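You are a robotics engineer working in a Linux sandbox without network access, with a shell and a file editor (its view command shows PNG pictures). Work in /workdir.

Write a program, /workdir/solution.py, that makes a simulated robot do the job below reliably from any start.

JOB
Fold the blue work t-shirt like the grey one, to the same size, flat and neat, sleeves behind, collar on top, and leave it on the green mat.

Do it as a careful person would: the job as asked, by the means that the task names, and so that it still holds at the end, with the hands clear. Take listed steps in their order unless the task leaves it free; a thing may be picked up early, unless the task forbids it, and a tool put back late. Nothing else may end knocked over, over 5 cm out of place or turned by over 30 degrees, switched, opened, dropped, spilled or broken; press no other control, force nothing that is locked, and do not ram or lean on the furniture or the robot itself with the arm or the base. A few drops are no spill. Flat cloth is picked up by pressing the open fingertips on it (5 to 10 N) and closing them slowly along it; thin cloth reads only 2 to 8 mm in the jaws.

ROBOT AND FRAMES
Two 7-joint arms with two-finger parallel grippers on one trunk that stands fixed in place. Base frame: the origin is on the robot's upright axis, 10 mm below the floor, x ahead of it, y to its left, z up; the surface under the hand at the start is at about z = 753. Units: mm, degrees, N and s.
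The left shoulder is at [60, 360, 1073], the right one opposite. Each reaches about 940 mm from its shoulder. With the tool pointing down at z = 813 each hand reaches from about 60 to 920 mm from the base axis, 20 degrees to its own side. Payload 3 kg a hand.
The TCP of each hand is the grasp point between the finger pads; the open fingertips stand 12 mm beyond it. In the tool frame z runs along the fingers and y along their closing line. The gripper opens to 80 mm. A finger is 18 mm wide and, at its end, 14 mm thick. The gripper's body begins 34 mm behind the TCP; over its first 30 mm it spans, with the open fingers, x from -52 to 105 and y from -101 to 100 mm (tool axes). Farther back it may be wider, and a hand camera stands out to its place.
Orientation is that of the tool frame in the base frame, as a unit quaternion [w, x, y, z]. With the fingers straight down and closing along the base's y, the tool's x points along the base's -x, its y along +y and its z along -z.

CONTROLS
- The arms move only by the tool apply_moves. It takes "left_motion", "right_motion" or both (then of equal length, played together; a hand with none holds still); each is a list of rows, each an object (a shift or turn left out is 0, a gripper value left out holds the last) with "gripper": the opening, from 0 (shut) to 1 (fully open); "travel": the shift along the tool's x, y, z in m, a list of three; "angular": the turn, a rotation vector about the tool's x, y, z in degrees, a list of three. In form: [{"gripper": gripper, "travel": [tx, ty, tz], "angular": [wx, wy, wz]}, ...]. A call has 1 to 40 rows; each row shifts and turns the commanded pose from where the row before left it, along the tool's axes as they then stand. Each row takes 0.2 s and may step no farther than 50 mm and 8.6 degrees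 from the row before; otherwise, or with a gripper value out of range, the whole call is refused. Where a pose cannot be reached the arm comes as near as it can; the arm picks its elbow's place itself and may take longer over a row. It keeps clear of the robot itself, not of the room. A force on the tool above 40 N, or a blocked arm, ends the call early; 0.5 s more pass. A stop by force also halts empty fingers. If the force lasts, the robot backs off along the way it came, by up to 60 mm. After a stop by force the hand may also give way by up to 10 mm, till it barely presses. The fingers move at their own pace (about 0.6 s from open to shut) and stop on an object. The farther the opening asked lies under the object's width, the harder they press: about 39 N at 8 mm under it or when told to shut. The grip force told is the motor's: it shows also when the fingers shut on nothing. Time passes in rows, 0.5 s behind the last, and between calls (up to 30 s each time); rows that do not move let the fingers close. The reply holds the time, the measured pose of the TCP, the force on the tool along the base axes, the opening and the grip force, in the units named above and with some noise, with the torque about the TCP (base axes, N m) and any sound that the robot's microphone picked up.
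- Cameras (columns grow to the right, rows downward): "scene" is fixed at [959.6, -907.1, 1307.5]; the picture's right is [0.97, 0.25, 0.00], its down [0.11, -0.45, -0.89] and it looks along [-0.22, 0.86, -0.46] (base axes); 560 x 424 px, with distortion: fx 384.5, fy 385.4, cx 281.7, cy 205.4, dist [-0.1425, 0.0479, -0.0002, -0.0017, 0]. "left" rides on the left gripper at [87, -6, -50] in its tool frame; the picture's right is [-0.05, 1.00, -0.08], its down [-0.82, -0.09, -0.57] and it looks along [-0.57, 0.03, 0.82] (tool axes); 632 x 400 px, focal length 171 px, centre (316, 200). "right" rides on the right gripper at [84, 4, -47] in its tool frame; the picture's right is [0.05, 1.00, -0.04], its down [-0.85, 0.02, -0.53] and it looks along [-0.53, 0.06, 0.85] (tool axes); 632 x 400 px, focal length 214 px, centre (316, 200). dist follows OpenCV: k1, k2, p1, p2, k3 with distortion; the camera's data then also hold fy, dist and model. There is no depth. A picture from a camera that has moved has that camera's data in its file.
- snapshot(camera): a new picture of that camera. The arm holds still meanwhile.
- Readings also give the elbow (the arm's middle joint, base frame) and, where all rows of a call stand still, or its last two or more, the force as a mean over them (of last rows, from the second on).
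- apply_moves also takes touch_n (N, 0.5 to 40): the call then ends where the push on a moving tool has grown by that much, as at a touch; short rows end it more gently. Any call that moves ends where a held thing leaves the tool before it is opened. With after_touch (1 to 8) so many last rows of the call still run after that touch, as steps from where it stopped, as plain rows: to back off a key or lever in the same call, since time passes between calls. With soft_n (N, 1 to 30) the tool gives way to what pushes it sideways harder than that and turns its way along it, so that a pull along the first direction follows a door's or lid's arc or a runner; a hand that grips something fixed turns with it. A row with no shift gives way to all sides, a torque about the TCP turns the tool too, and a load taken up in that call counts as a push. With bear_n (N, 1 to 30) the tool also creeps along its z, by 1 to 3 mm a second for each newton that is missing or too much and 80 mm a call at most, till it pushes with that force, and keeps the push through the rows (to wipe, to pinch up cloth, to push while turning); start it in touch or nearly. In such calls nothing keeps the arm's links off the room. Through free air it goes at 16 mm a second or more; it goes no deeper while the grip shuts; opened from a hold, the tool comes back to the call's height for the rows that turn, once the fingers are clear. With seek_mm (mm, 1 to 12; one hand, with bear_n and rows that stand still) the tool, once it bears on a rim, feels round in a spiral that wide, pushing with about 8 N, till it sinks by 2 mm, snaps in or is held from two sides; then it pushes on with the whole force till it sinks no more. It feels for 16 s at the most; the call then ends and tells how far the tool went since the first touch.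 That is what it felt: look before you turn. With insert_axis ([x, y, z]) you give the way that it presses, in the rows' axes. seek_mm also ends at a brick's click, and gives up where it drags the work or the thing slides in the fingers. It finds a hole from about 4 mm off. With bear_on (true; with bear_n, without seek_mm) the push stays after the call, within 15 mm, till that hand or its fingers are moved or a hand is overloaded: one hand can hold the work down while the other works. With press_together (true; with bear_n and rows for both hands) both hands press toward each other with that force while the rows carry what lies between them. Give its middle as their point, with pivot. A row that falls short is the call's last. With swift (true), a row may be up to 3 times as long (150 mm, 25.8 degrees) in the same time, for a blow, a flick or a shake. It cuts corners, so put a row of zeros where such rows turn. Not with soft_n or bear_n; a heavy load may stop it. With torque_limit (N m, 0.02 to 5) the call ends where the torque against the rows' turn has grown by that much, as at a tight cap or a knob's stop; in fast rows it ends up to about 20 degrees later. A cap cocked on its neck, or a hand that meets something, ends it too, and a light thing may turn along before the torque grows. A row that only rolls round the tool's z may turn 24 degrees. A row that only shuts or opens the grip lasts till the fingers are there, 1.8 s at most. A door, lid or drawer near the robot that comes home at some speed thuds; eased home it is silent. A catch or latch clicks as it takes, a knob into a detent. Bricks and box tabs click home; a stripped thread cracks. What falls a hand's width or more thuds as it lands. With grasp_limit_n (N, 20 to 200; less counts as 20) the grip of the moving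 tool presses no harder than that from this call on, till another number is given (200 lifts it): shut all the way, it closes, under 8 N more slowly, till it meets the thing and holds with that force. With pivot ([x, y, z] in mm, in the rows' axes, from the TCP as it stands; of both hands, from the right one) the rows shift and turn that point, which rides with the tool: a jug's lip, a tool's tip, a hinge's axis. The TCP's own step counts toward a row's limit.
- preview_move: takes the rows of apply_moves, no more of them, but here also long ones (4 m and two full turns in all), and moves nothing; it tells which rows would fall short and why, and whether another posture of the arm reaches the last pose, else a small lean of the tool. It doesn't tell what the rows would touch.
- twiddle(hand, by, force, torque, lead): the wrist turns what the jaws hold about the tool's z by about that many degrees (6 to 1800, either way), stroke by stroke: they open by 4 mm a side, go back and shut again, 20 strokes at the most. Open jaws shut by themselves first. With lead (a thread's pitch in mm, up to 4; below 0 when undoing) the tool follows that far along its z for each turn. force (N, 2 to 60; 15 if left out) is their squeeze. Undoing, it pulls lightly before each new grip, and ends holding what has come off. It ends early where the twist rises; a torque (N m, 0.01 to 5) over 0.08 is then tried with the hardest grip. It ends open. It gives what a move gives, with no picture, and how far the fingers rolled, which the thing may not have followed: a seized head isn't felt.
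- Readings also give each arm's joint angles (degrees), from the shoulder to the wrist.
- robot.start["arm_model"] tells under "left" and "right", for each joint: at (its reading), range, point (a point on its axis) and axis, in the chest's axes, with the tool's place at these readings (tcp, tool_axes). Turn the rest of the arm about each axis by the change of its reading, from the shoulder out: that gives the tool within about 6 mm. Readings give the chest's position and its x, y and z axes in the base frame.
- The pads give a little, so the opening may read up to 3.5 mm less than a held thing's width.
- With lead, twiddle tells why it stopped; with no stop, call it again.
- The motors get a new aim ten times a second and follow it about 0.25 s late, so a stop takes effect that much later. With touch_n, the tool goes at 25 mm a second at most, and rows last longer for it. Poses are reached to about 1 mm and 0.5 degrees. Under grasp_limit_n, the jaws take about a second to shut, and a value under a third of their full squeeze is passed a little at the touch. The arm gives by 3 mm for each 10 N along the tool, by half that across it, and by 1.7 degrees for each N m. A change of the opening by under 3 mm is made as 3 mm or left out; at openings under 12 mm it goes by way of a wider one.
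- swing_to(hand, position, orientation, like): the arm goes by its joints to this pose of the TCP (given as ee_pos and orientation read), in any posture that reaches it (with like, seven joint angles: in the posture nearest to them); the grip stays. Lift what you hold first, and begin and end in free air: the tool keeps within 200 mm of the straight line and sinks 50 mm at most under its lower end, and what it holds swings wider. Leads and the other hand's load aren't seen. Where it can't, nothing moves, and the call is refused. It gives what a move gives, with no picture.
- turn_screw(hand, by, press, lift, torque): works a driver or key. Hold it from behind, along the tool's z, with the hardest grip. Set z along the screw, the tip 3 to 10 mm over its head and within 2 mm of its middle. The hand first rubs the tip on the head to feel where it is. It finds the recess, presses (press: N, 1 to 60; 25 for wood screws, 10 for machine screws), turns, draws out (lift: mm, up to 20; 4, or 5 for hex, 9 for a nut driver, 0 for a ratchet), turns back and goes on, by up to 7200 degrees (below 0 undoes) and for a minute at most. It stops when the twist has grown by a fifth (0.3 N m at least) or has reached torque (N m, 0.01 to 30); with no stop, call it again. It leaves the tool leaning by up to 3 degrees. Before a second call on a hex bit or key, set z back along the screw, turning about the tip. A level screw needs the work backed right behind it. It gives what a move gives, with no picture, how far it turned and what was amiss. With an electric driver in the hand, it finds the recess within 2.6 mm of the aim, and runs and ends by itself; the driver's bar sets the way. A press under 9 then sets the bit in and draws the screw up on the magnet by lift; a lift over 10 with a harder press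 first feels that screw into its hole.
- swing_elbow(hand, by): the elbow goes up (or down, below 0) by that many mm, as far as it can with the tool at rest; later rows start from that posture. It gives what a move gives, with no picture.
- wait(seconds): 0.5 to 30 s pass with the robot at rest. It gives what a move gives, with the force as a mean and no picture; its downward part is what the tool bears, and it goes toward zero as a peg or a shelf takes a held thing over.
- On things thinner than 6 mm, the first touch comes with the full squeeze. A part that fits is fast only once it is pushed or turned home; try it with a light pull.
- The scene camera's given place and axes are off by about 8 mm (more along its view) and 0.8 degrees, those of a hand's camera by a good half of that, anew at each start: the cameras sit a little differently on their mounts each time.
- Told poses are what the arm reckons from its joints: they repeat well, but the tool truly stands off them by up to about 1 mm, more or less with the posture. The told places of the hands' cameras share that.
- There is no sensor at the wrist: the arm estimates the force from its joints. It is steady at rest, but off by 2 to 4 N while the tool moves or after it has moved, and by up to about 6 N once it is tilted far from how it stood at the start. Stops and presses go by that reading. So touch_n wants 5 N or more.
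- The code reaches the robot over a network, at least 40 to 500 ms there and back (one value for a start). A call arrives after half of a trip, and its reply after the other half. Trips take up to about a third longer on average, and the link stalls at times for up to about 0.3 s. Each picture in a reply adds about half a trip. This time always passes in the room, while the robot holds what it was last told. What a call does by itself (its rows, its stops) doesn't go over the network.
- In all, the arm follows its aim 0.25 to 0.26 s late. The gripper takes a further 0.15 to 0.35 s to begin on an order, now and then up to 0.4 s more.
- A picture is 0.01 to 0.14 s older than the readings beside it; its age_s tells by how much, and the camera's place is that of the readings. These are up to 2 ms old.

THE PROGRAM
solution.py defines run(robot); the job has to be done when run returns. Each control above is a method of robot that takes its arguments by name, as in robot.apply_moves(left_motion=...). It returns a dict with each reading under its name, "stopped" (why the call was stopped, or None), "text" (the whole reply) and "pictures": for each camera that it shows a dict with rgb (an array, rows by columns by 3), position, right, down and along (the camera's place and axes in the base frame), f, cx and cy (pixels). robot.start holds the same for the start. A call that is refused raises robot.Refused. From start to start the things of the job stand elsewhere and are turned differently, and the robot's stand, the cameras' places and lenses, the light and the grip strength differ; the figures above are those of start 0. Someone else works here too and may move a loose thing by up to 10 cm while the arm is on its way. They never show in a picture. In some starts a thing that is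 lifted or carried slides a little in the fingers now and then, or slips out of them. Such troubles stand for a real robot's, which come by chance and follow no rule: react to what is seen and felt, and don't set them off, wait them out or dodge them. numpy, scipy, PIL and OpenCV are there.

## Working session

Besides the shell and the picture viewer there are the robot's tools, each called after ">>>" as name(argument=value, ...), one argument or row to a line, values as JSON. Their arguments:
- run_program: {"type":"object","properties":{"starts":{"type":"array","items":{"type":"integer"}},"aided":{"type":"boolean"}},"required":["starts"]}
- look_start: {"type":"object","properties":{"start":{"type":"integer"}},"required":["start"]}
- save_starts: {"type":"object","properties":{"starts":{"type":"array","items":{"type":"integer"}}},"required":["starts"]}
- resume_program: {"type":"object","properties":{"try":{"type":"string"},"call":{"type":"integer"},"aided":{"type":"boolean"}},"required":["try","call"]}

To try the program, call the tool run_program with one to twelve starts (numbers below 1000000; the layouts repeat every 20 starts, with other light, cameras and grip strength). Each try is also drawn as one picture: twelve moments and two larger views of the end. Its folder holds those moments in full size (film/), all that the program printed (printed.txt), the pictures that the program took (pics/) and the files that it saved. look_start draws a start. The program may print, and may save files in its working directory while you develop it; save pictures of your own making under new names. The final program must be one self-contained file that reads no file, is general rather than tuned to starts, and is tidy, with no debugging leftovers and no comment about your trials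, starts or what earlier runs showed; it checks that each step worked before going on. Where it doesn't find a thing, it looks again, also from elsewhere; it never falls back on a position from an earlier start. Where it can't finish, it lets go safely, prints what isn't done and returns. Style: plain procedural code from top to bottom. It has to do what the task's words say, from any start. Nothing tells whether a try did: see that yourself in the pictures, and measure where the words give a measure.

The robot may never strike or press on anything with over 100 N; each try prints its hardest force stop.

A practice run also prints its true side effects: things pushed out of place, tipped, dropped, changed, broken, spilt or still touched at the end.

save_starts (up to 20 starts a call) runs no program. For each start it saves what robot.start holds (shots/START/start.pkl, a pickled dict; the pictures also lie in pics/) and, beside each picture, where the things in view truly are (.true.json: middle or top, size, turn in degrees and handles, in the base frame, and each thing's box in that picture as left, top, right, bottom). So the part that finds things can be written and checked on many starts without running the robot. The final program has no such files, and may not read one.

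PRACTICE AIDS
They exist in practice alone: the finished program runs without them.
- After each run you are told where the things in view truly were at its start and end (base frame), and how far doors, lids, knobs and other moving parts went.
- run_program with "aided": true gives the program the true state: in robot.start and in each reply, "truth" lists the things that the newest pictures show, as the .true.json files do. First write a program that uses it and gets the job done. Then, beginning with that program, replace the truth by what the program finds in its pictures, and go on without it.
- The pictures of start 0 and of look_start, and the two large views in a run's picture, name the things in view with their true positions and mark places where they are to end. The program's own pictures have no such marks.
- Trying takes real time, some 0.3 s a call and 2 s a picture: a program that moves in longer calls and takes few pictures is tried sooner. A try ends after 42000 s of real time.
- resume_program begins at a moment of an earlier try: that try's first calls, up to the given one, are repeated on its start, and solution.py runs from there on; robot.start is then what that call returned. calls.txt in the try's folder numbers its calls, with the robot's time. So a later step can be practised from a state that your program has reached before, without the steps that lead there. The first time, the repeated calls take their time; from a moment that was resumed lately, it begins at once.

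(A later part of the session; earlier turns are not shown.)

View /workdir/pics/a.png

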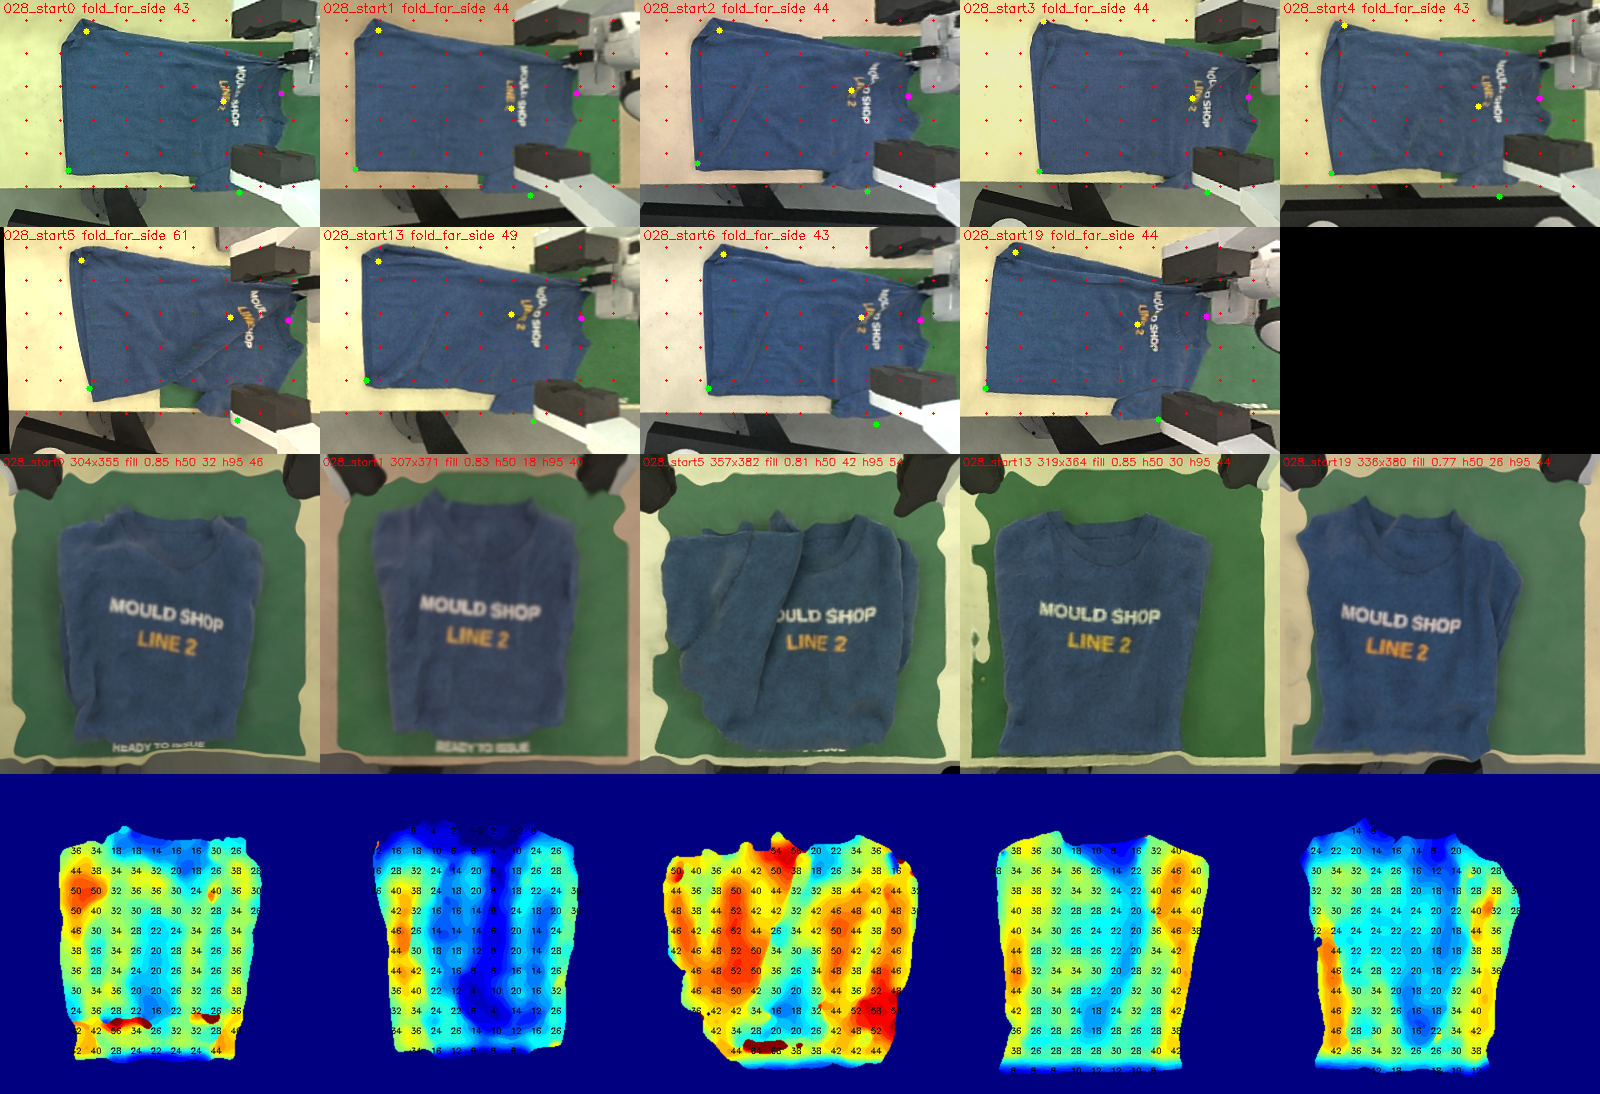

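View /workdir/pics/b.png

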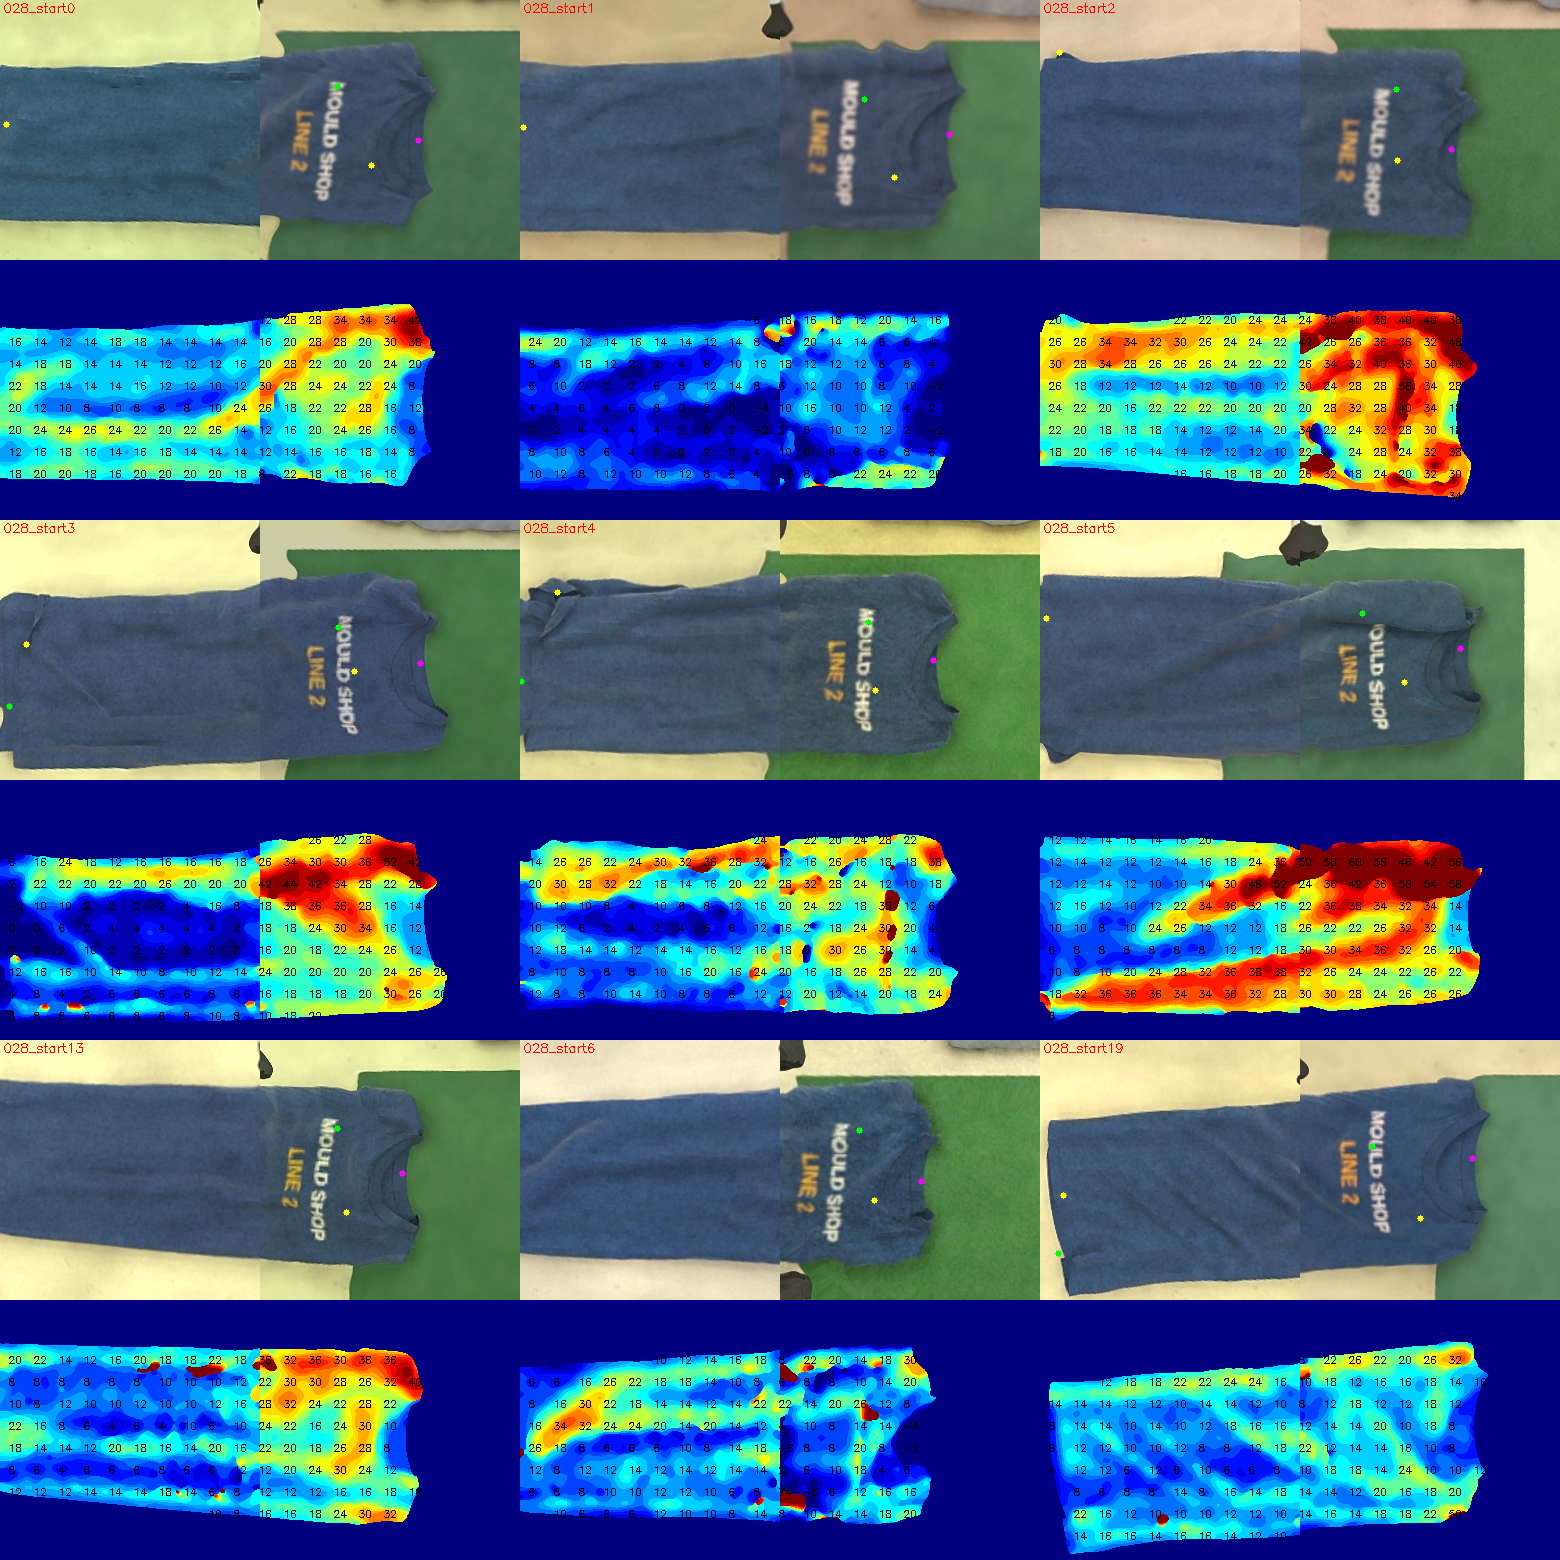

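```bash
cd /workdir; cat dev/sol.py
```

```text
"""Fold the blue t-shirt like the grey one and leave it on the green mat.

The shirt stays face up. For each fold both hands pinch the ends of the fold
line and lift it until the part to be hidden hangs free; laid down again in a
sweep, that part ends underneath.

All planning is in the table frame, in mm and degrees: u from the table's front
edge inward, v to the left, z up from the table top. A hand's waypoint is
(u, v, z, yaw, pitch, roll); values left out are 0.
"""
from types import SimpleNamespace

import cv2
import numpy as np
from scipy import ndimage
from scipy.optimize import least_squares
from scipy.spatial.transform import Rotation

HANDS = ("left", "right")
SHOULDERS = {"left": (60, 360, 1073), "right": (60, -360, 1073)}
FINGERS_DOWN = Rotation.from_matrix(np.diag([-1.0, 1.0, -1.0]))
WRIST_BACK, WRIST_SIDE, WRIST_REACH = 207, 88, 695
UPRIGHT_REACH = 765
FINGERTIP = 12
ROUGH_TABLE_Z = 745
MAT_THICKNESS = 3

PINCH_OPENING, PINCH_FORCE = 60, 7
ONE_LAYER, TWO_LAYERS, FOUR_LAYERS = 1.5, 2.9, 5.5
HOVER = 100

CELL = 2.0
MAP_CORNER = np.array([-300.0, -800.0])
MAP = np.stack(np.meshgrid(np.arange(-300, 1100, CELL), np.arange(-800, 1100, CELL), indexing="ij"), -1)

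# Half the upper outline of a t-shirt, from the neck to the armpit: (down, outward).
HALF_OUTLINE = np.array([(3, 0), (-2, 45), (-19, 77), (-2, 93), (39, 208), (151, 375), (283, 293), (263, 245)], float)
SHIRT_LENGTH = 660
FOLD_ROLL = 18    # a side fold settles this far outside the line that was pinched
HEM_TAPER = 10    # each side fold lies this much farther in at the hem, to stay hidden
EDGE_INSET = 24   # a pinch lies this far from the cloth's edge
EASE = 20         # the hands come this much nearer before they let go, or the cloth snaps back
CORNER = (20, 31, 52, 30)
TENSION = 8
DRAW = 30
HALF = (55, 4)


def unit(heading):
    return np.array([np.cos(np.radians(heading)), np.sin(np.radians(heading))])


def heading_of(vector):
    return np.degrees(np.arctan2(vector[1], vector[0]))


def length(vector):
    return np.linalg.norm(vector, axis=-1)


def turned(points, angle):
    return np.asarray(points) @ np.array([unit(angle), unit(angle + 90)])


def wrapped(angle):
    return (angle + 180) % 360 - 180


# ---------------------------------------------------------------- moving

def to_table(job, point):
    return job.turn.inv().apply(np.asarray(point, float) - job.origin)


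def shoulder(job, hand):
    return to_table(job, SHOULDERS[hand])


def measured_pose(job, hand):
    orientation = Rotation.from_quat(np.roll(job.reading[hand + "_orientation"], -1))
    return to_table(job, job.reading[hand + "_ee_pos"]), job.turn.inv() * orientation


def force(job, hand):
    return job.turn.inv().apply(job.reading[hand + "_wrist_force"])


def opening(job, hand):
    return job.reading[hand + "_width"]


def waypoint(values):
    return np.pad(np.asarray(values, float), (0, 6 - len(values)))


def arm_stretch(away, fingers):
    """The distance from shoulder to wrist, for a TCP that far away and each of these finger directions."""
    wrist = away - WRIST_BACK * fingers
    along = (wrist * fingers).sum(1)
    return np.hypot(along, np.sqrt(length(wrist) ** 2 - along ** 2) - WRIST_SIDE)


def pose_of(job, hand, point):
    """The tool's pose at a waypoint; it leans outward where the arm is short, inward near the shoulder."""
    position, (yaw, pitch, roll) = point[:3], point[3:]
    upright = Rotation.from_euler("ZXY", [yaw, roll, -pitch], degrees=True) * FINGERS_DOWN
    away = position - shoulder(job, hand)
    axis = np.append(unit(heading_of(away) - 90), 0)
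    inward = np.interp(length(away[:2]), [220, 320], [25, 0]) * np.interp(position[2], [100, 300], [1, 0])
    leans = Rotation.from_rotvec(np.outer(np.arange(-inward, 75, 0.5), axis), degrees=True)
    stretch = arm_stretch(away, leans.apply(upright.apply([0, 0, 1])))
    return position, leans[int(np.argmin(np.maximum(stretch, WRIST_REACH)))] * upright


def pinch_pitch(job, hand, point, yaw, wanted=0, most=22):
    """The pitch nearest to the wanted one with which the hand gets both fingertips on the table there, or None."""
    pitches = np.array(sorted(range(-most, most + 1), key=lambda pitch: abs(pitch - wanted)))
    fingers = np.column_stack([np.outer(unit(pitches)[1], unit(yaw)), -unit(pitches)[0]])
    fits = arm_stretch(np.append(point, FINGERTIP) - shoulder(job, hand), fingers) < WRIST_REACH - 10
    return pitches[fits][0] if fits.any() else None


def row_between(start, end):
    back = start[1].inv()
    return {"travel": (back.apply(end[0] - start[0]) / 1000).tolist(),
            "angular": (back * end[1]).as_rotvec(degrees=True).tolist()}


def rows_needed(start, end, step):
    return max(length(end[0] - start[0]) / step, np.degrees((start[1].inv() * end[1]).magnitude()) / 8)


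def fine_path(job, ways, step):
    """Cuts the hands' waypoints into steps of about one row each."""
    path, last = [], {hand: job.at[hand] for hand in ways}
    for points in zip(*ways.values()):
        goal = dict(zip(ways, map(waypoint, points)))
        count = max(max(rows_needed(pose_of(job, hand, last[hand]), pose_of(job, hand, goal[hand]), step),
                        abs(goal[hand][3] - last[hand][3]) / 8) for hand in ways)
        for part in np.linspace(0, 1, int(count) + 2)[1:]:
            path.append({hand: last[hand] + (goal[hand] - last[hand]) * part for hand in ways})
        last = goal
    return path


def rows_along(job, path):
    """Rows from the measured poses along the path, and for each row the step it belongs to."""
    last = {hand: measured_pose(job, hand) for hand in path[0]}
    rows, steps = {hand: [] for hand in last}, []
    for index, points in enumerate(path):
        goal = {hand: pose_of(job, hand, points[hand]) for hand in last}
        count = int(max(rows_needed(last[hand], goal[hand], 46) for hand in last) / 1.06) + 1
        for hand, (position, rotation) in last.items():
            swing = (rotation.inv() * goal[hand][1]).as_rotvec()
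            poses = [(position + (goal[hand][0] - position) * part, rotation * Rotation.from_rotvec(swing * part))
                     for part in np.linspace(0, 1, count + 1)]
            rows[hand] += [row_between(a, b) for a, b in zip(poses, poses[1:])]
        steps += [index] * count
        last = goal
    return rows, steps


def play(job, rows, **options):
    job.reading = job.robot.apply_moves(**{hand + "_motion": rows[hand] for hand in rows}, **options)


def move(job, ways, step=45, grip=None):
    """Takes the hands through their waypoints together, going on after an early end of a call."""
    path, setbacks = fine_path(job, ways, step), 0
    while path:
        rows, steps = rows_along(job, path)
        if grip is not None:
            for hand in ways:
                rows[hand][0]["gripper"] = grip / 80
        play(job, {hand: rows[hand][:40] for hand in ways})
        here = {hand: measured_pose(job, hand) for hand in ways}
        misses = [max(rows_needed(here[hand], pose_of(job, hand, points[hand]), 12) for hand in ways)
                  for points in path[:steps[:40][-1] + 1]]
        arrived = misses[-1] < 1
        done = len(misses) - 1 if arrived else int(np.argmin(misses))
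        job.at.update(path[done])
        path = path[done + 1:] if arrived else path[done + 1:] or path[-1:]
        check_grips(job)
        setbacks += not arrived
        if setbacks > 5:
            raise RuntimeError("an arm cannot follow its path")


def shift(job, offsets, **options):
    move(job, {hand: [job.at[hand] + waypoint(offset)] for hand, offset in offsets.items()}, **options)


def check_grips(job):
    for hand in job.holding:
        if opening(job, hand) < 1.0:
            raise RuntimeError("the cloth slipped from the %s hand" % hand)


def pinch(job, hands, height, width):
    """Presses the hovering hands on the cloth and shuts them along it."""
    move(job, {hand: [(*job.at[hand][:2], surface(job, job.at[hand][:2]) + z, *job.at[hand][3:])
                      for z in (height + 12, height)] for hand in hands}, grip=width)
    for _ in range(3):
        play(job, {hand: [{"gripper": width / 80}] * 3 for hand in hands}, bear_n=PINCH_FORCE)
        if all(force(job, hand)[2] > 3.5 for hand in hands):
            break
    stages = [*np.linspace(width, 18, 4)[1:], 0]
    for _ in range(4):
        play(job, {hand: [{"gripper": stage / 80} for stage in stages] for hand in hands},
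             bear_n=PINCH_FORCE, grasp_limit_n=100)
        widest = max(opening(job, hand) for hand in hands)
        if not job.reading["stopped"] and widest < 14:
            break
        stages = [stage for stage in stages if stage < widest - 4] or [0]


def take(job, least, height=18, width=PINCH_OPENING, inward=5):
    """Pinches until each hand holds its `least` mm of cloth, each new try a little farther from the cloth's edge."""
    pinch(job, list(least), height, width)
    for _ in range(3):
        empty = [hand for hand in least if opening(job, hand) < least[hand]]
        if not empty:
            break
        release(job, empty, PINCH_OPENING)
        shift(job, {hand: inward * unit(job.at[hand][3]) for hand in empty})
        pinch(job, empty, height, PINCH_OPENING)
    job.holding |= set(least)
    check_grips(job)


def release(job, hands, width=36):
    job.holding -= set(hands)
    play(job, {hand: [{"gripper": width / 80}] for hand in hands})
    shift(job, {hand: (0, 0, 70) for hand in hands}, step=25)


def tighten(job):
    """Parts the hands until the cloth between them is taut; returns their distance."""
    for _ in range(6):
        line = job.at["left"][:3] - job.at["right"][:3]
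        along = line / length(line)
        lack = TENSION - (force(job, "right") - force(job, "left")) @ along / 2
        if abs(lack) < 1.5:
            break
        shift(job, {"left": along * np.clip(2.2 * lack, -10, 12)})
    return length(job.at["left"][:3] - job.at["right"][:3])


def slacken(job):
    along = unit(heading_of(job.at["left"] - job.at["right"]))
    shift(job, {"left": -along * EASE / 2, "right": along * EASE / 2})


# ---------------------------------------------------------------- seeing

def top_view(job, hand, height):
    """A new picture of a hand's camera, mapped on the level plane at that height: log colours, and what it covers."""
    camera = job.robot.snapshot(camera=hand)["pictures"][hand]
    eye = to_table(job, camera["position"])
    rays = (np.dstack([MAP, np.full(MAP.shape[:2], height)]) - eye).astype("f4")
    axes = job.turn.inv().apply([camera["right"], camera["down"], camera["along"]])
    x, y, depth = np.moveaxis(rays @ axes.T.astype("f4"), -1, 0)
    scale = camera["f"] / np.maximum(depth, 1)
    columns, lines = (camera["cx"] + x * scale).astype("f4"), (camera["cy"] + y * scale).astype("f4")
    picture = np.log(cv2.GaussianBlur(np.asarray(camera["rgb"], "f4"), (0, 0), 0.6) + 6)
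    colours = cv2.remap(picture, columns, lines, cv2.INTER_LINEAR)
    seen = (depth > 1) & (columns > 1) & (lines > 1) & (columns < picture.shape[1] - 2) & (lines < picture.shape[0] - 2)
    position, rotation = measured_pose(job, hand)
    past_fingers = np.cross(rotation.apply([0, 1, 0]), position + rotation.apply([13, 0, 15]) - eye)
    return colours, seen & (rays @ past_fingers > 0)


def blueness(colours):
    return colours @ np.float32([-1, -1, 2])


def largest_patch(mask, grain=3):
    labels, count = ndimage.label(cv2.morphologyEx(mask.astype("u1"), cv2.MORPH_OPEN, np.ones((grain, grain))))
    if not count:
        return np.zeros_like(mask)
    return ndimage.binary_fill_holes(labels == 1 + np.argmax(np.bincount(labels.ravel())[1:]))


def area(mask):
    return mask.sum() * CELL ** 2


def outline_of(mask):
    contours, _ = cv2.findContours(mask.astype("u1"), cv2.RETR_EXTERNAL, cv2.CHAIN_APPROX_NONE)
    return max(contours, key=len)[:, 0, ::-1] * CELL + MAP_CORNER


def box_of(mask):
    """The smallest rectangle round a patch: middle, heading within 45 degrees of u, (depth, width), share filled."""
    middle, size, heading = cv2.minAreaRect(outline_of(mask).astype("f4"))
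    quarters = round(heading / 90)
    size = np.array(size[::-1] if quarters % 2 else size) + CELL
    return SimpleNamespace(middle=np.array(middle), heading=heading - 90 * quarters, size=size,
                           fill=area(mask) / size.prod())


def surface(job, point):
    return MAT_THICKNESS * all(abs(turned(point - job.mat.middle, -job.mat.heading)) < job.mat.size / 2 + 30)


def find_mat(job):
    for place in ((520, -250), (560, -380), (480, -130)):
        above = to_table(job, (*place, 1300))
        move(job, {"right": [(*above, 0, -15)]}, grip=80)
        colours, seen = top_view(job, "right", MAT_THICKNESS)
        seen &= length(MAP - above[:2]) < 560
        green = colours @ np.float32([-1.4, 2, -0.6])
        patch = largest_patch(seen & (green > np.percentile(green[seen], 93) - 0.28))
        if area(patch) > 90000 and box_of(patch).fill > 0.92:
            return box_of(patch), colours, seen
    raise RuntimeError("the green mat was not found")


def find_table(job):
    """Sets the table frame: heading from the mat, height by touching it, front edge from the picture."""
    move(job, {"left": [(560, 400, 550, 0, -12)], "right": [(520, -250, 550, 0, -15)]})
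    mat = find_mat(job)[0]
    spot = mat.middle + turned((50, 0), mat.heading)
    move(job, {"right": [(*spot, 50, mat.heading)]}, grip=PINCH_OPENING)
    for _ in range(2):
        play(job, {"right": [{"travel": [0, 0, 0.0012]}] * 40}, touch_n=6)
        if job.reading["stopped"] or force(job, "right")[2] > 6:
            break
    else:
        raise RuntimeError("the table was not felt under the mat")
    play(job, {"right": [{}] * 5}, bear_n=7)
    job.origin[2] = job.reading["right_ee_pos"][2] - FINGERTIP - MAT_THICKNESS
    job.turn = Rotation.from_euler("z", mat.heading, degrees=True)
    note_places(job)
    job.mat, colours, seen = find_mat(job)
    strip = abs(MAP[0, :, 1] - job.mat.middle[1]) < job.mat.size[1] / 2 + 90
    strip &= abs(MAP[0, :, 1] - job.mat.middle[1]) > job.mat.size[1] / 2 + 15
    profile = np.median(colours[:, strip], axis=1)
    index = int((job.mat.middle[0] - MAP_CORNER[0]) / CELL)
    while index > 4 and abs(profile[index - 4] - profile[index]).max() < 0.15:
        index -= 1
    edge = MAP[index - 4, 0, 0]
    job.origin += job.turn.apply([edge, 0, 0])
    job.mat.middle[0] -= edge
    note_places(job)


def note_places(job):
    """Takes the hands' waypoints from their readings, for hands that point roughly down."""
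    for hand in HANDS:
        position, rotation = measured_pose(job, hand)
        yaw, roll, pitch = (rotation * FINGERS_DOWN.inv()).as_euler("ZXY", degrees=True)
        job.at[hand] = waypoint((*position, yaw, -pitch, roll))


def find_model(job):
    """The rectangle of the folded grey shirt: a compact patch on the table, darker and less warm than it."""
< truncated lines 359-418 >
... True


def on_shirt(shirt, down, left):
    return shirt.neck + shirt.scale * turned(np.stack([-np.asarray(down, float), left], -1), shirt.heading)


def fit_shirt(mask, scale=None):
    """Lays the t-shirt's upper outline on the patch: neck, heading of the collar, scale, share of it that fits.

    With a known scale the right sleeve is left out, which may have been crumpled by then.
    """
    corners = np.vstack([HALF_OUTLINE[3 if scale else None:0:-1] * (1, -1), HALF_OUTLINE])
    run_length = np.append(0, np.cumsum(length(np.diff(corners, axis=0))))
    down, left = (np.interp(np.arange(0, run_length[-1], 12), run_length, values) for values in corners.T)
    inside = mask.astype("u1")
    distance = CELL * (cv2.distanceTransform(inside, cv2.DIST_L2, 5) - cv2.distanceTransform(1 - inside, cv2.DIST_L2, 5))

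    def shirt_of(values):
        return SimpleNamespace(neck=values[:2], heading=values[2], scale=scale or values[3])

    def gaps(values):
        cells = (on_shirt(shirt_of(values), down, left) - MAP_CORNER) / CELL
        return ndimage.map_coordinates(distance, cells.T, output=float, order=1, mode="nearest")

    def refine(values, tolerance):
        return least_squares(gaps, values, loss="cauchy", f_scale=tolerance, x_scale=[1, 1, 0.2, 0.004], max_nfev=25,
                             bounds=([-np.inf] * 3 + [0.88], [np.inf] * 3 + [1.12]))

    middle = MAP[mask].mean(0)
    guesses = sorted((np.array([*neck, wrapped(heading_of(neck - middle) + turn), 1.0])
                      for neck in outline_of(mask)[::10] for turn in range(-42, 43, 6)),
                     key=lambda values: np.minimum(abs(gaps(values)), 40).sum())
    best = min((refine(refine(guess, 15).x, 4) for guess in guesses[:8]), key=lambda fit: fit.cost)
    shirt = shirt_of(best.x)
    shirt.match = np.mean(abs(best.fun) < 8)
    return shirt


def hem_corner(mask, shirt):
    """The hem's corner on the left, and the directions from it along the hem and along the side seam."""
    outline = outline_of(mask)
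    ahead, left = turned(outline - shirt.neck, -shirt.heading).T
    index = np.argmax(np.where(ahead < -330 * shirt.scale, left + 0.25 * ahead, -np.inf))
    middles, sides = [], []
    for way in (1, -1):
        points = np.take(outline, index + way * np.arange(7, 35), axis=0, mode="wrap")
        middles.append(points.mean(0))
        sides.append(unit(heading_of(points[14:].mean(0) - points[:14].mean(0))))
    corner = middles[0] + sides[0] * np.linalg.lstsq(np.transpose(sides), middles[1] - middles[0], rcond=0.2)[0][0]
    seam, hem = sorted(sides, key=lambda side: side @ unit(shirt.heading))
    return corner, hem, seam


def edge_point(mask, point, heading, band=14):
    """Where the patch ends when followed from the point along the heading."""
    ahead, aside = turned(MAP[mask] - point, -heading).T
    ends = [ahead[abs(aside - offset) <= CELL].max(initial=-np.inf) for offset in np.linspace(-band, band, 7)]
    if not np.isfinite(np.median(ends)):
        raise RuntimeError("the shirt does not lie as it should")
    return point + np.median(ends) * unit(heading)


def long_edge(mask, side):
    """The far (side 1) or near (-1) edge of a shirt that lies along the table, as u over v."""
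    columns = np.flatnonzero(mask.any(0))[35:-25]
    u = side * np.where(mask[:, columns], side * MAP[:, columns, 0], -np.inf).max(0)
    v = MAP[0, columns, 1]
    return np.poly1d(least_squares(lambda line: np.polyval(line, v) - u, np.polyfit(v, u, 1), loss="soft_l1", f_scale=4).x)


# ---------------------------------------------------------------- the folds' paths

def lane_middle(job):
    """Where along the table the shirt is folded: in front of the robot, within both hands' reach."""
    return 10 - 6 * job.turn.as_rotvec(degrees=True)[2]


def taut_pair(origin, heading, span, collar_way, hem_way, hem_yaw=-90):
    """Waypoints for hands `span` apart along the table; the ways give (ahead of the origin, z) for each end."""
    ways = {"left": [], "right": []}
    for (ahead, z), (hem_ahead, hem_z) in zip(collar_way, hem_way):
        aside = np.sqrt(span ** 2 - (hem_ahead - ahead) ** 2 - (hem_z - z) ** 2)
        ways["right"].append((*(origin + turned((ahead, 0), heading)), z, heading + 90))
        ways["left"].append((*(origin + turned((hem_ahead, aside), heading)), hem_z, heading + hem_yaw))
    return ways


def close_pair(points, half_span):
    """Waypoints for hands that face each other; a point is (u, v, z, heading from right to left, pitches, left roll)."""
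    ways = {"left": [], "right": []}
    for u, v, z, heading, pitches, roll in points:
        ways["left"].append((*((u, v) + half_span * unit(heading)), z, heading - 180, pitches[0], roll))
        ways["right"].append((*((u, v) - half_span * unit(heading)), z, heading, pitches[1]))
    return ways


def splay_for(job, far_pinch, heading):
    """The pitches of the left and right hand that keep the wrists apart when they pinch close together."""
    splay = np.clip(21 - 0.7 * (heading + job.turn.as_rotvec(degrees=True)[2]), 19, 28)
    splay += np.interp(length(far_pinch - shoulder(job, "left")[:2]), [680, 760], [0, 6])
    left = pinch_pitch(job, "left", far_pinch, heading - 180, 0.4 * splay)
    if left is None:
        raise RuntimeError("the shirt lies out of reach")
    return left, splay - left


def halving_path(job, middle, heading, half_span, splay, drop):
    """From the pinch on the strip up, round and down on the mat, with the collar trailing at the back."""
    u, v = middle
    too_far = np.interp(length(job.mat.middle - shoulder(job, "left")[:2]), [780, 900], [0, 1])
    front, side = job.mat.middle + (18 - drop / 2, 0) + too_far * np.array([-15, 45])
    back = front + drop - 5
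    lift = [(u, v, 32, heading, splay, 0), (u, v - 30, 140, heading, splay, 15), (u, v - 90, 260, heading + 8, splay, 35),
            (u, v - 130, drop - 15, heading + 22, splay, 42), (u, (v + side - 130) / 2, drop + 35, 50, (4, 6), 30),
            (back, side, drop + 35, 90, (3, 5), 20)]
    lay = [(back, side, drop, 90, (3, 5), 20), (front + 175, side, 195, 90, (3, 5), 0), (front, side, 36, 90, (3, 5), 0)]
    return close_pair(lift, half_span), close_pair(lay, half_span)


# ---------------------------------------------------------------- the steps

def fold_line(job):
    """How far from the shirt's middle the shoulders are pinched."""
    return job.width / 2 - FOLD_ROLL


def shoulder_pinch(job, shirt):
    left = fold_line(job) / shirt.scale
    return on_shirt(shirt, np.interp(left, *HALF_OUTLINE[3:6].T[::-1]) + EDGE_INSET, left)


def plan_drag(job, mask, shirt):
    """The hand and its pinch on the right sleeve, where to pull, and how far the shirt will turn as it trails."""
    grasp = on_shirt(shirt, 205, -288)
    for hand in ("right", "left"):
        away = grasp - shoulder(job, hand)[:2]
        yaw = shirt.heading - 30 if length(away) < UPRIGHT_REACH - 5 else heading_of(away)
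        pitch = pinch_pitch(job, hand, grasp, yaw)
        if pitch is not None:
            break
    else:
        raise RuntimeError("the shirt lies out of reach")
    cloth = MAP[mask][::40]
    lead = heading_of(grasp - cloth.mean(0))
    goals = np.mgrid[40:400:20, job.mat.middle[1] - 260:grasp[1]:20].reshape(2, -1).T
    plans = []
    for goal in goals[abs(length(goals - shoulder(job, hand)[:2]) - 520) < 220]:
        bend = np.radians(wrapped(lead - heading_of(goal - grasp)))
        turn = np.degrees(2 * np.arctan(np.tan(bend / 2) * np.exp(-length(goal - grasp) / 400)) - bend)
        top = goal + turned(shoulder_pinch(job, shirt) - grasp, turn)
        distance = length(top - shoulder(job, "right")[:2])
        overhang = np.mean((goal + turned(cloth - grasp, turn))[:, 0] < 0)
        cost = max(distance - 785, 0) + 0.4 * max(distance - 745, 0) + 4000 * overhang ** 2 + 0.15 * length(goal - grasp)
        plans.append((cost + 0.04 * (shirt.heading + turn + 20) ** 2, turn, goal))
    return hand, (*grasp, yaw, pitch), *min(plans, key=lambda plan: plan[0])[1:]


def drag(job, mask, shirt):
    """Slides the shirt toward the middle, where both hands reach it; returns how far."""
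    hand, grasp, turn, goal = plan_drag(job, mask, shirt)
    if not hover(job, {hand: grasp}, mask):
        return 0
    take(job, {hand: ONE_LAYER})
    yaw = grasp[2] + turn
    move(job, {hand: [job.at[hand] + waypoint((0, 0, 16)), (*goal, 35, yaw), (*goal, 24, yaw)]}, step=35)
    release(job, [hand], 45)
    return goal - grasp[:2]


def side_pinches(job, mask, shirt):
    """The hem's left corner for the left hand, the left shoulder for the right; None if that is out of reach."""
    top = shoulder_pinch(job, shirt)
    pitch = pinch_pitch(job, "right", top, shirt.heading + 180)
    if pitch is None:
        return None
    corner, hem, seam = hem_corner(mask, shirt)
    yaw = wrapped(heading_of(seam) + 90) + CORNER[3]
    return {"left": (*(corner + CORNER[0] * hem + CORNER[1] * seam), yaw), "right": (*top, shirt.heading + 180, pitch)}


def take_left_side(job):
    """Ends with the left shoulder in the right hand and the hem's left corner in the left hand."""
    middle = np.array([300, 400])
    for _ in range(7):
        mask = look(job, {"left": (300, max(middle[1], 260), 0), "right": (300, -220, 0)})
        shirt = fit_shirt(mask, job.scale)
        middle = MAP[mask].mean(0)
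        if shirt.match < 0.5:
            continue
        job.scale = shirt.scale
        pinches = side_pinches(job, mask, shirt)
        if pinches is None:
            middle += drag(job, mask, shirt)
        elif hover(job, pinches, mask):
            return take(job, {"left": TWO_LAYERS, "right": ONE_LAYER}, width=CORNER[2])
    raise RuntimeError("the shirt's shoulder and hem could not be taken")


def nominal_span(job):
    return (SHIRT_LENGTH - 14) * job.scale - 2 * EDGE_INSET


def spread(job):
    """Hangs the shirt from its left side and draws it flat over the table's edge; the right hand keeps its hold."""
    left, right = (job.at[hand] for hand in HANDS)
    collar = lane_middle(job) - 315
    hem = collar + nominal_span(job) - 20
    move(job, {"left": [(*left[:2], 80, left[3]), (120, hem, 380, -130), (-20, hem, 600, -205)],
               "right": [(*right[:2], 60, right[3]), (200, collar + 75, 300, 115), (-20, collar, 520, 90)]}, step=35)
    span = tighten(job)
    move(job, taut_pair(np.array([0, collar]), 0, span, [(-20, 400), (345, 40), (380, 26)],
                        [(-20, 480), (375, 100), (475, 24)], -200), step=35)
    slacken(job)
    release(job, ["left"], 45)


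def fold_far_side(job):
    for _ in range(3):
        mask = look(job, {"left": (280, lane_middle(job) + 220, -90)})
        outline = outline_of(mask)
        middle = np.mean([outline[np.argmax(outline @ (way, 1))] for way in (1, -1)], axis=0)
        point = edge_point(mask, middle + (fold_line(job) - HEM_TAPER, 0), 90) - (0, EDGE_INSET)
        if hover(job, {"left": (*point, -92)}, mask):
            break
    else:
        raise RuntimeError("the hem was not found")
    take(job, {"left": TWO_LAYERS})
    origin = np.array([0, lane_middle(job) - 320])
    slack = min(job.at["left"][1] - job.at["right"][1] + 8, nominal_span(job))
    move(job, taut_pair(origin, 0, slack, [(360, 60), (100, 300)], [(340, 60), (100, 260)]), step=35)
    span = tighten(job)
    move(job, taut_pair(origin, 0, span, [(115, 255), (260, 120), (370, 45), (435, 26)],
                        [(115, 205), (260, 85), (370, 45), (435 - HEM_TAPER, 24)]), step=35)
    slacken(job)
    release(job, HANDS)


def look_at_lane(job, height):
    return look(job, {"left": (260, lane_middle(job) + 150, -90), "right": (260, lane_middle(job) - 210, 90)}, height)


def fold_near_side(job):
    width = 2 * fold_line(job) - 6
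    hem_width = width - 2 * HEM_TAPER
    for _ in range(3):
        mask = look_at_lane(job, 6)
        far = long_edge(mask, 1)
        heading = -np.degrees(np.arctan(far[1]))
        on_edge = np.array([far(lane_middle(job)), lane_middle(job)])
        top = edge_point(mask, on_edge - width * unit(heading), heading - 90) + EDGE_INSET * unit(heading + 90)
        hem = edge_point(mask, on_edge - hem_width * unit(heading), heading + 90) - EDGE_INSET * unit(heading + 90)
        if hover(job, {"left": (*hem, heading - 90), "right": (*top, heading + 90)}, mask):
            break
    else:
        raise RuntimeError("the shirt's near side was not found")
    take(job, {"left": TWO_LAYERS, "right": ONE_LAYER})
    origin = job.at["right"][:2] + width * unit(heading)
    span = length(job.at["left"][:2] - job.at["right"][:2]) + 8
    move(job, taut_pair(origin, heading, span, [(12 - width, 60), (-140, 190), (-40, width - 5)],
                        [(12 - hem_width, 55), (-130, 160), (-35, hem_width - 20)]), step=35)
    span = tighten(job)
    move(job, taut_pair(origin, heading, span, [(-45, width - 28), (-175, 112), (-width - DRAW / 3, 48), (-width - DRAW, 26)],
                        [(-40, 150), (-145, 80), (-hem_width - DRAW / 3, 44), (-hem_width - DRAW, 24)]), step=35)
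    slacken(job)
    release(job, HANDS)


def fold_in_half(job):
    for _ in range(3):
        mask = look_at_lane(job, 10)
        far, near = long_edge(mask, 1), long_edge(mask, -1)
        axis = (far + near) / 2
        heading = -np.degrees(np.arctan(axis[1]))
        middle = np.array([axis(0), 0])
        middle += (((outline_of(mask) - middle) @ unit(heading + 90)).min() + job.length) * unit(heading + 90)
        half_span = max((far - near)(middle[1]) / 2 - HALF[0], 74)
        splay = splay_for(job, middle + half_span * unit(heading), heading)
        ways = close_pair([(*middle, HOVER, heading, splay, 0)], half_span)
        move(job, {"left": [(middle[0] + 50, middle[1] + 200, 300, -130)], "right": [(middle[0] - 100, middle[1] - 200, 300, 40)]})
        if hover(job, {hand: np.delete(ways[hand][0], 2) for hand in HANDS}, mask, 10):
            break
    else:
        raise RuntimeError("the middle of the shirt was not found")
    job.at = {hand: waypoint(ways[hand][0]) for hand in HANDS}
    take(job, dict.fromkeys(HANDS, FOUR_LAYERS), 21, inward=0)
    line = job.at["left"][:2] - job.at["right"][:2]
    for ways in halving_path(job, job.at["right"][:2] + line / 2, heading, length(line) / 2 + HALF[1], splay, job.length):
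        move(job, ways, step=30)
    release(job, HANDS, 40)
    shift(job, {"left": (80, 240, 150, 40), "right": (130, -40, 150, -40)})


def start_job(robot):
    job = SimpleNamespace(robot=robot, reading=robot.start, origin=np.array([0.0, 0.0, ROUGH_TABLE_Z]),
                          turn=Rotation.identity(), at={}, holding=set(), blue={}, scale=None)
    note_places(job)
    return job


def run(robot):
    job = start_job(robot)
    find_table(job)
    job.width, job.length = sorted(find_model(job).size)
    take_left_side(job)
    spread(job)
    fold_far_side(job)
    fold_near_side(job)
    fold_in_half(job)
```

```bash
cd /workdir; cat dev/mk.py; cat dev/ed.py; cat dev/variants.txt; ls dev; ls runs | tail -20
```

```text
"""writes solution.py = sol + logging wrapper; argv[1] = optional file with a resume body"""
import sys
s=open('/workdir/dev/sol.py').read()
s+='''

# ======== dev wrapper
import pickle, time as _time, traceback
_LOG=[]; _J=[None]; _N=[0]
def _w(*a):
    with open('log.txt','a') as f: print(*a,file=f)
def _tr(r):
    job=_J[0]
    for x in r.get('truth') or []:
        if 'blue' in x['name'] and job is not None:
            T=lambda p: np.int_(np.round(to_table(job,p))).tolist()
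            return 'TRUTH corners %s neck %s top %d'%([T(p) for p in x['own_corners']],T(x['neck']),x['top_z']-job.origin[2])
    return ''
class _Robot:
    def __init__(s,r): s.r=r; s.start=r.start; s.Refused=r.Refused
    def __getattr__(s,name):
        def call(**k):
            r=getattr(s.r,name)(**k); _N[0]+=1; job=_J[0]
            if name=='snapshot': _w('  %d snap'%_N[0],k['camera'],_tr(r))
            else:
                hs=[h for h in HANDS if h+'_motion' in k or h in job.holding] or HANDS
                _w('  %d t=%.1f'%(_N[0],r.get('t',0)),*['%s%s F%s w%.1f'%(h[0],np.int_(np.round(to_table(job,r[h+'_ee_pos']))).tolist(),np.int_(np.round(job.turn.inv().apply(r[h+'_wrist_force']))).tolist(),r[h+'_width']) for h in hs if h+'_ee_pos' in r],
                   *[l[:200] for l in r['text'].split('\\n') if not l.startswith(('left_','right_','chest','t:','stops so')) and 'joints allow' not in l and 'as was asked' not in l])
            return r
        return call
def _state(job): return {k:v for k,v in vars(job).items() if k not in ('robot','reading')}
def _wrap(name):
    f=globals()[name]
    def g(job,*a,**k):
        _w(name,'from call',_N[0]); pickle.dump(_state(job),open('state_%03d.pkl'%_N[0],'wb'))
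        out=f(job,*a,**k)
        if name in ('hover','tighten','pinch','find_model','drag'): _w(' ->',name,out,{h:job.at[h].round().tolist() for h in HANDS} if name=='hover' else '',{h:np.round(p).tolist() for h,p in a[0].items()} if name=='hover' else '')
        return out
    globals()[name]=g
for _n in 'find_model drag take_left_side spread fold_far_side fold_near_side fold_in_half hover tighten pinch pat_flat'.split():
    if _n in globals(): _wrap(_n)
_fit=fit_shirt
def fit_shirt(*a):
    sh=_fit(*a); _w(' fit',sh.neck.round(),'%.1f %.3f %.2f'%(sh.heading,sh.scale,sh.match)); return sh
_start=start_job
def start_job(robot):
    _J[0]=_start(robot); return _J[0]
def _survey(job,c):
    _w('survey from call',_N[0]); pickle.dump((_state(job),c),open('survey_%03d.pkl'%_N[0],'wb'))
    for d in ((0,0),(-70,0),(0,-80),(70,0),(0,80)):
        move(job,{'right':[(c[0]+40+d[0],c[1]+d[1],300,0,-25)]},grip=80)
        r=job.robot.snapshot(camera='right')
    print(_tr(r)[-6:])
def _strip(job):
    c=np.array([300,lane_middle(job)-35]); _w('survey from call',_N[0]); pickle.dump((_state(job),c),open('strip_%03d.pkl'%_N[0],'wb'))
    for d in ((0,0),(-70,0),(0,-70),(60,0),(0,70)):
        move(job,{'right':[(c[0]-20+d[0],c[1]-190+d[1],300,90,-20)],'left':[(c[0]-20+d[0],c[1]+190+d[1],300,-90,-20)]},grip=80)
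        for h in HANDS: job.robot.snapshot(camera=h)
_half=fold_in_half
def fold_in_half(job):
    _strip(job); return _half(job)
_run=run
def run(robot):
    t=_time.time(); _variant(robot)
    ok=0
    try: _run(_Robot(robot)); ok=1
    except Exception: _w(traceback.format_exc()); print(traceback.format_exc()[-120:])
    job=_J[0]
    if ok:
        move(job,{'left':[(250,400,400)]}); _survey(job,job.mat.middle)
    _w('%d s real'%(_time.time()-t))
'''
import pickle
s+='_STARTS=%r\n'%[[round(float(x)) for x in (*r['left_ee_pos'][:2],*r['right_ee_pos'][:2])] for r in (pickle.load(open('/workdir/shots/%d/start.pkl'%i,'rb')) for i in range(20))]
s+='''def _variant(robot):
    r=robot.start; i=int(np.argmin(length(np.array(_STARTS)-[*r['left_ee_pos'][:2],*r['right_ee_pos'][:2]])))
    v=%s.get(i,{}) if not %r else {}
    globals().update(v); _w('variant',i,v)
'''%(open('/workdir/dev/variants.txt').read().strip(),bool(sys.argv[1:]))
if sys.argv[1:]:
    import pickle,base64
    s+='''
def _resume(robot):
    import base64
    job=SimpleNamespace(robot=robot,reading=robot.start,**pickle.loads(base64.b64decode(%r))); _J[0]=job
    return job
'''%base64.b64encode(open(sys.argv[1],'rb').read())
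    s+='def _run(robot):\n    job=_resume(robot)\n'+''.join('    '+l+'\n' for l in sys.stdin.read().split('\n'))
open('/workdir/solution.py','w').write(s)
def edit(path,*pairs):
    s=open(path).read()
    for a,b in zip(pairs[::2],pairs[1::2]):
        assert s.count(a)==1,(s.count(a),a)
        s=s.replace(a,b)
    open(path,'w').write(s)
def func(path,name,new):
    import re
    s=open(path).read(); m=re.search(r'^def %s\(.*?(?=^(def |# ---)|\Z)'%name,s,re.S|re.M); assert m,name
    open(path,'w').write((s[:m.start()]+(new.strip('\n')+'\n\n\n' if new else '')+s[m.end():]).rstrip('\n')+'\n')
SOL='/workdir/dev/sol.py'
{**dict.fromkeys((3,4),dict(CORNER=(22,30,52,0),HALF=(55,10))),**dict.fromkeys((5,13),dict(CORNER=(24,27,50,45),HEM_TAPER=5,HALF=(42,6))),**dict.fromkeys((6,19),dict(TENSION=12,HALF=(55,0)))}
arm.py
col.py
ed.py
hmap.py
kin.py
lay.py
lib0.py
lib1.py
mk.py
mkdry.py
mont.py
off.py
res.py
show.sh
sol.py
stages.py
strip.py
t1.py
t2.py
t_fit.py
t_hover.py
t_model.py
t_wrap.py
tops.py
util.py
variants.txt
026_start3
026_start4
026_start5
027_start0
027_start1
027_start13
027_start19
027_start2
027_start3
027_start4
027_start5
028_start0
028_start1
028_start13
028_start19
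028_start2
028_start3
028_start4
028_start5
028_start6
```

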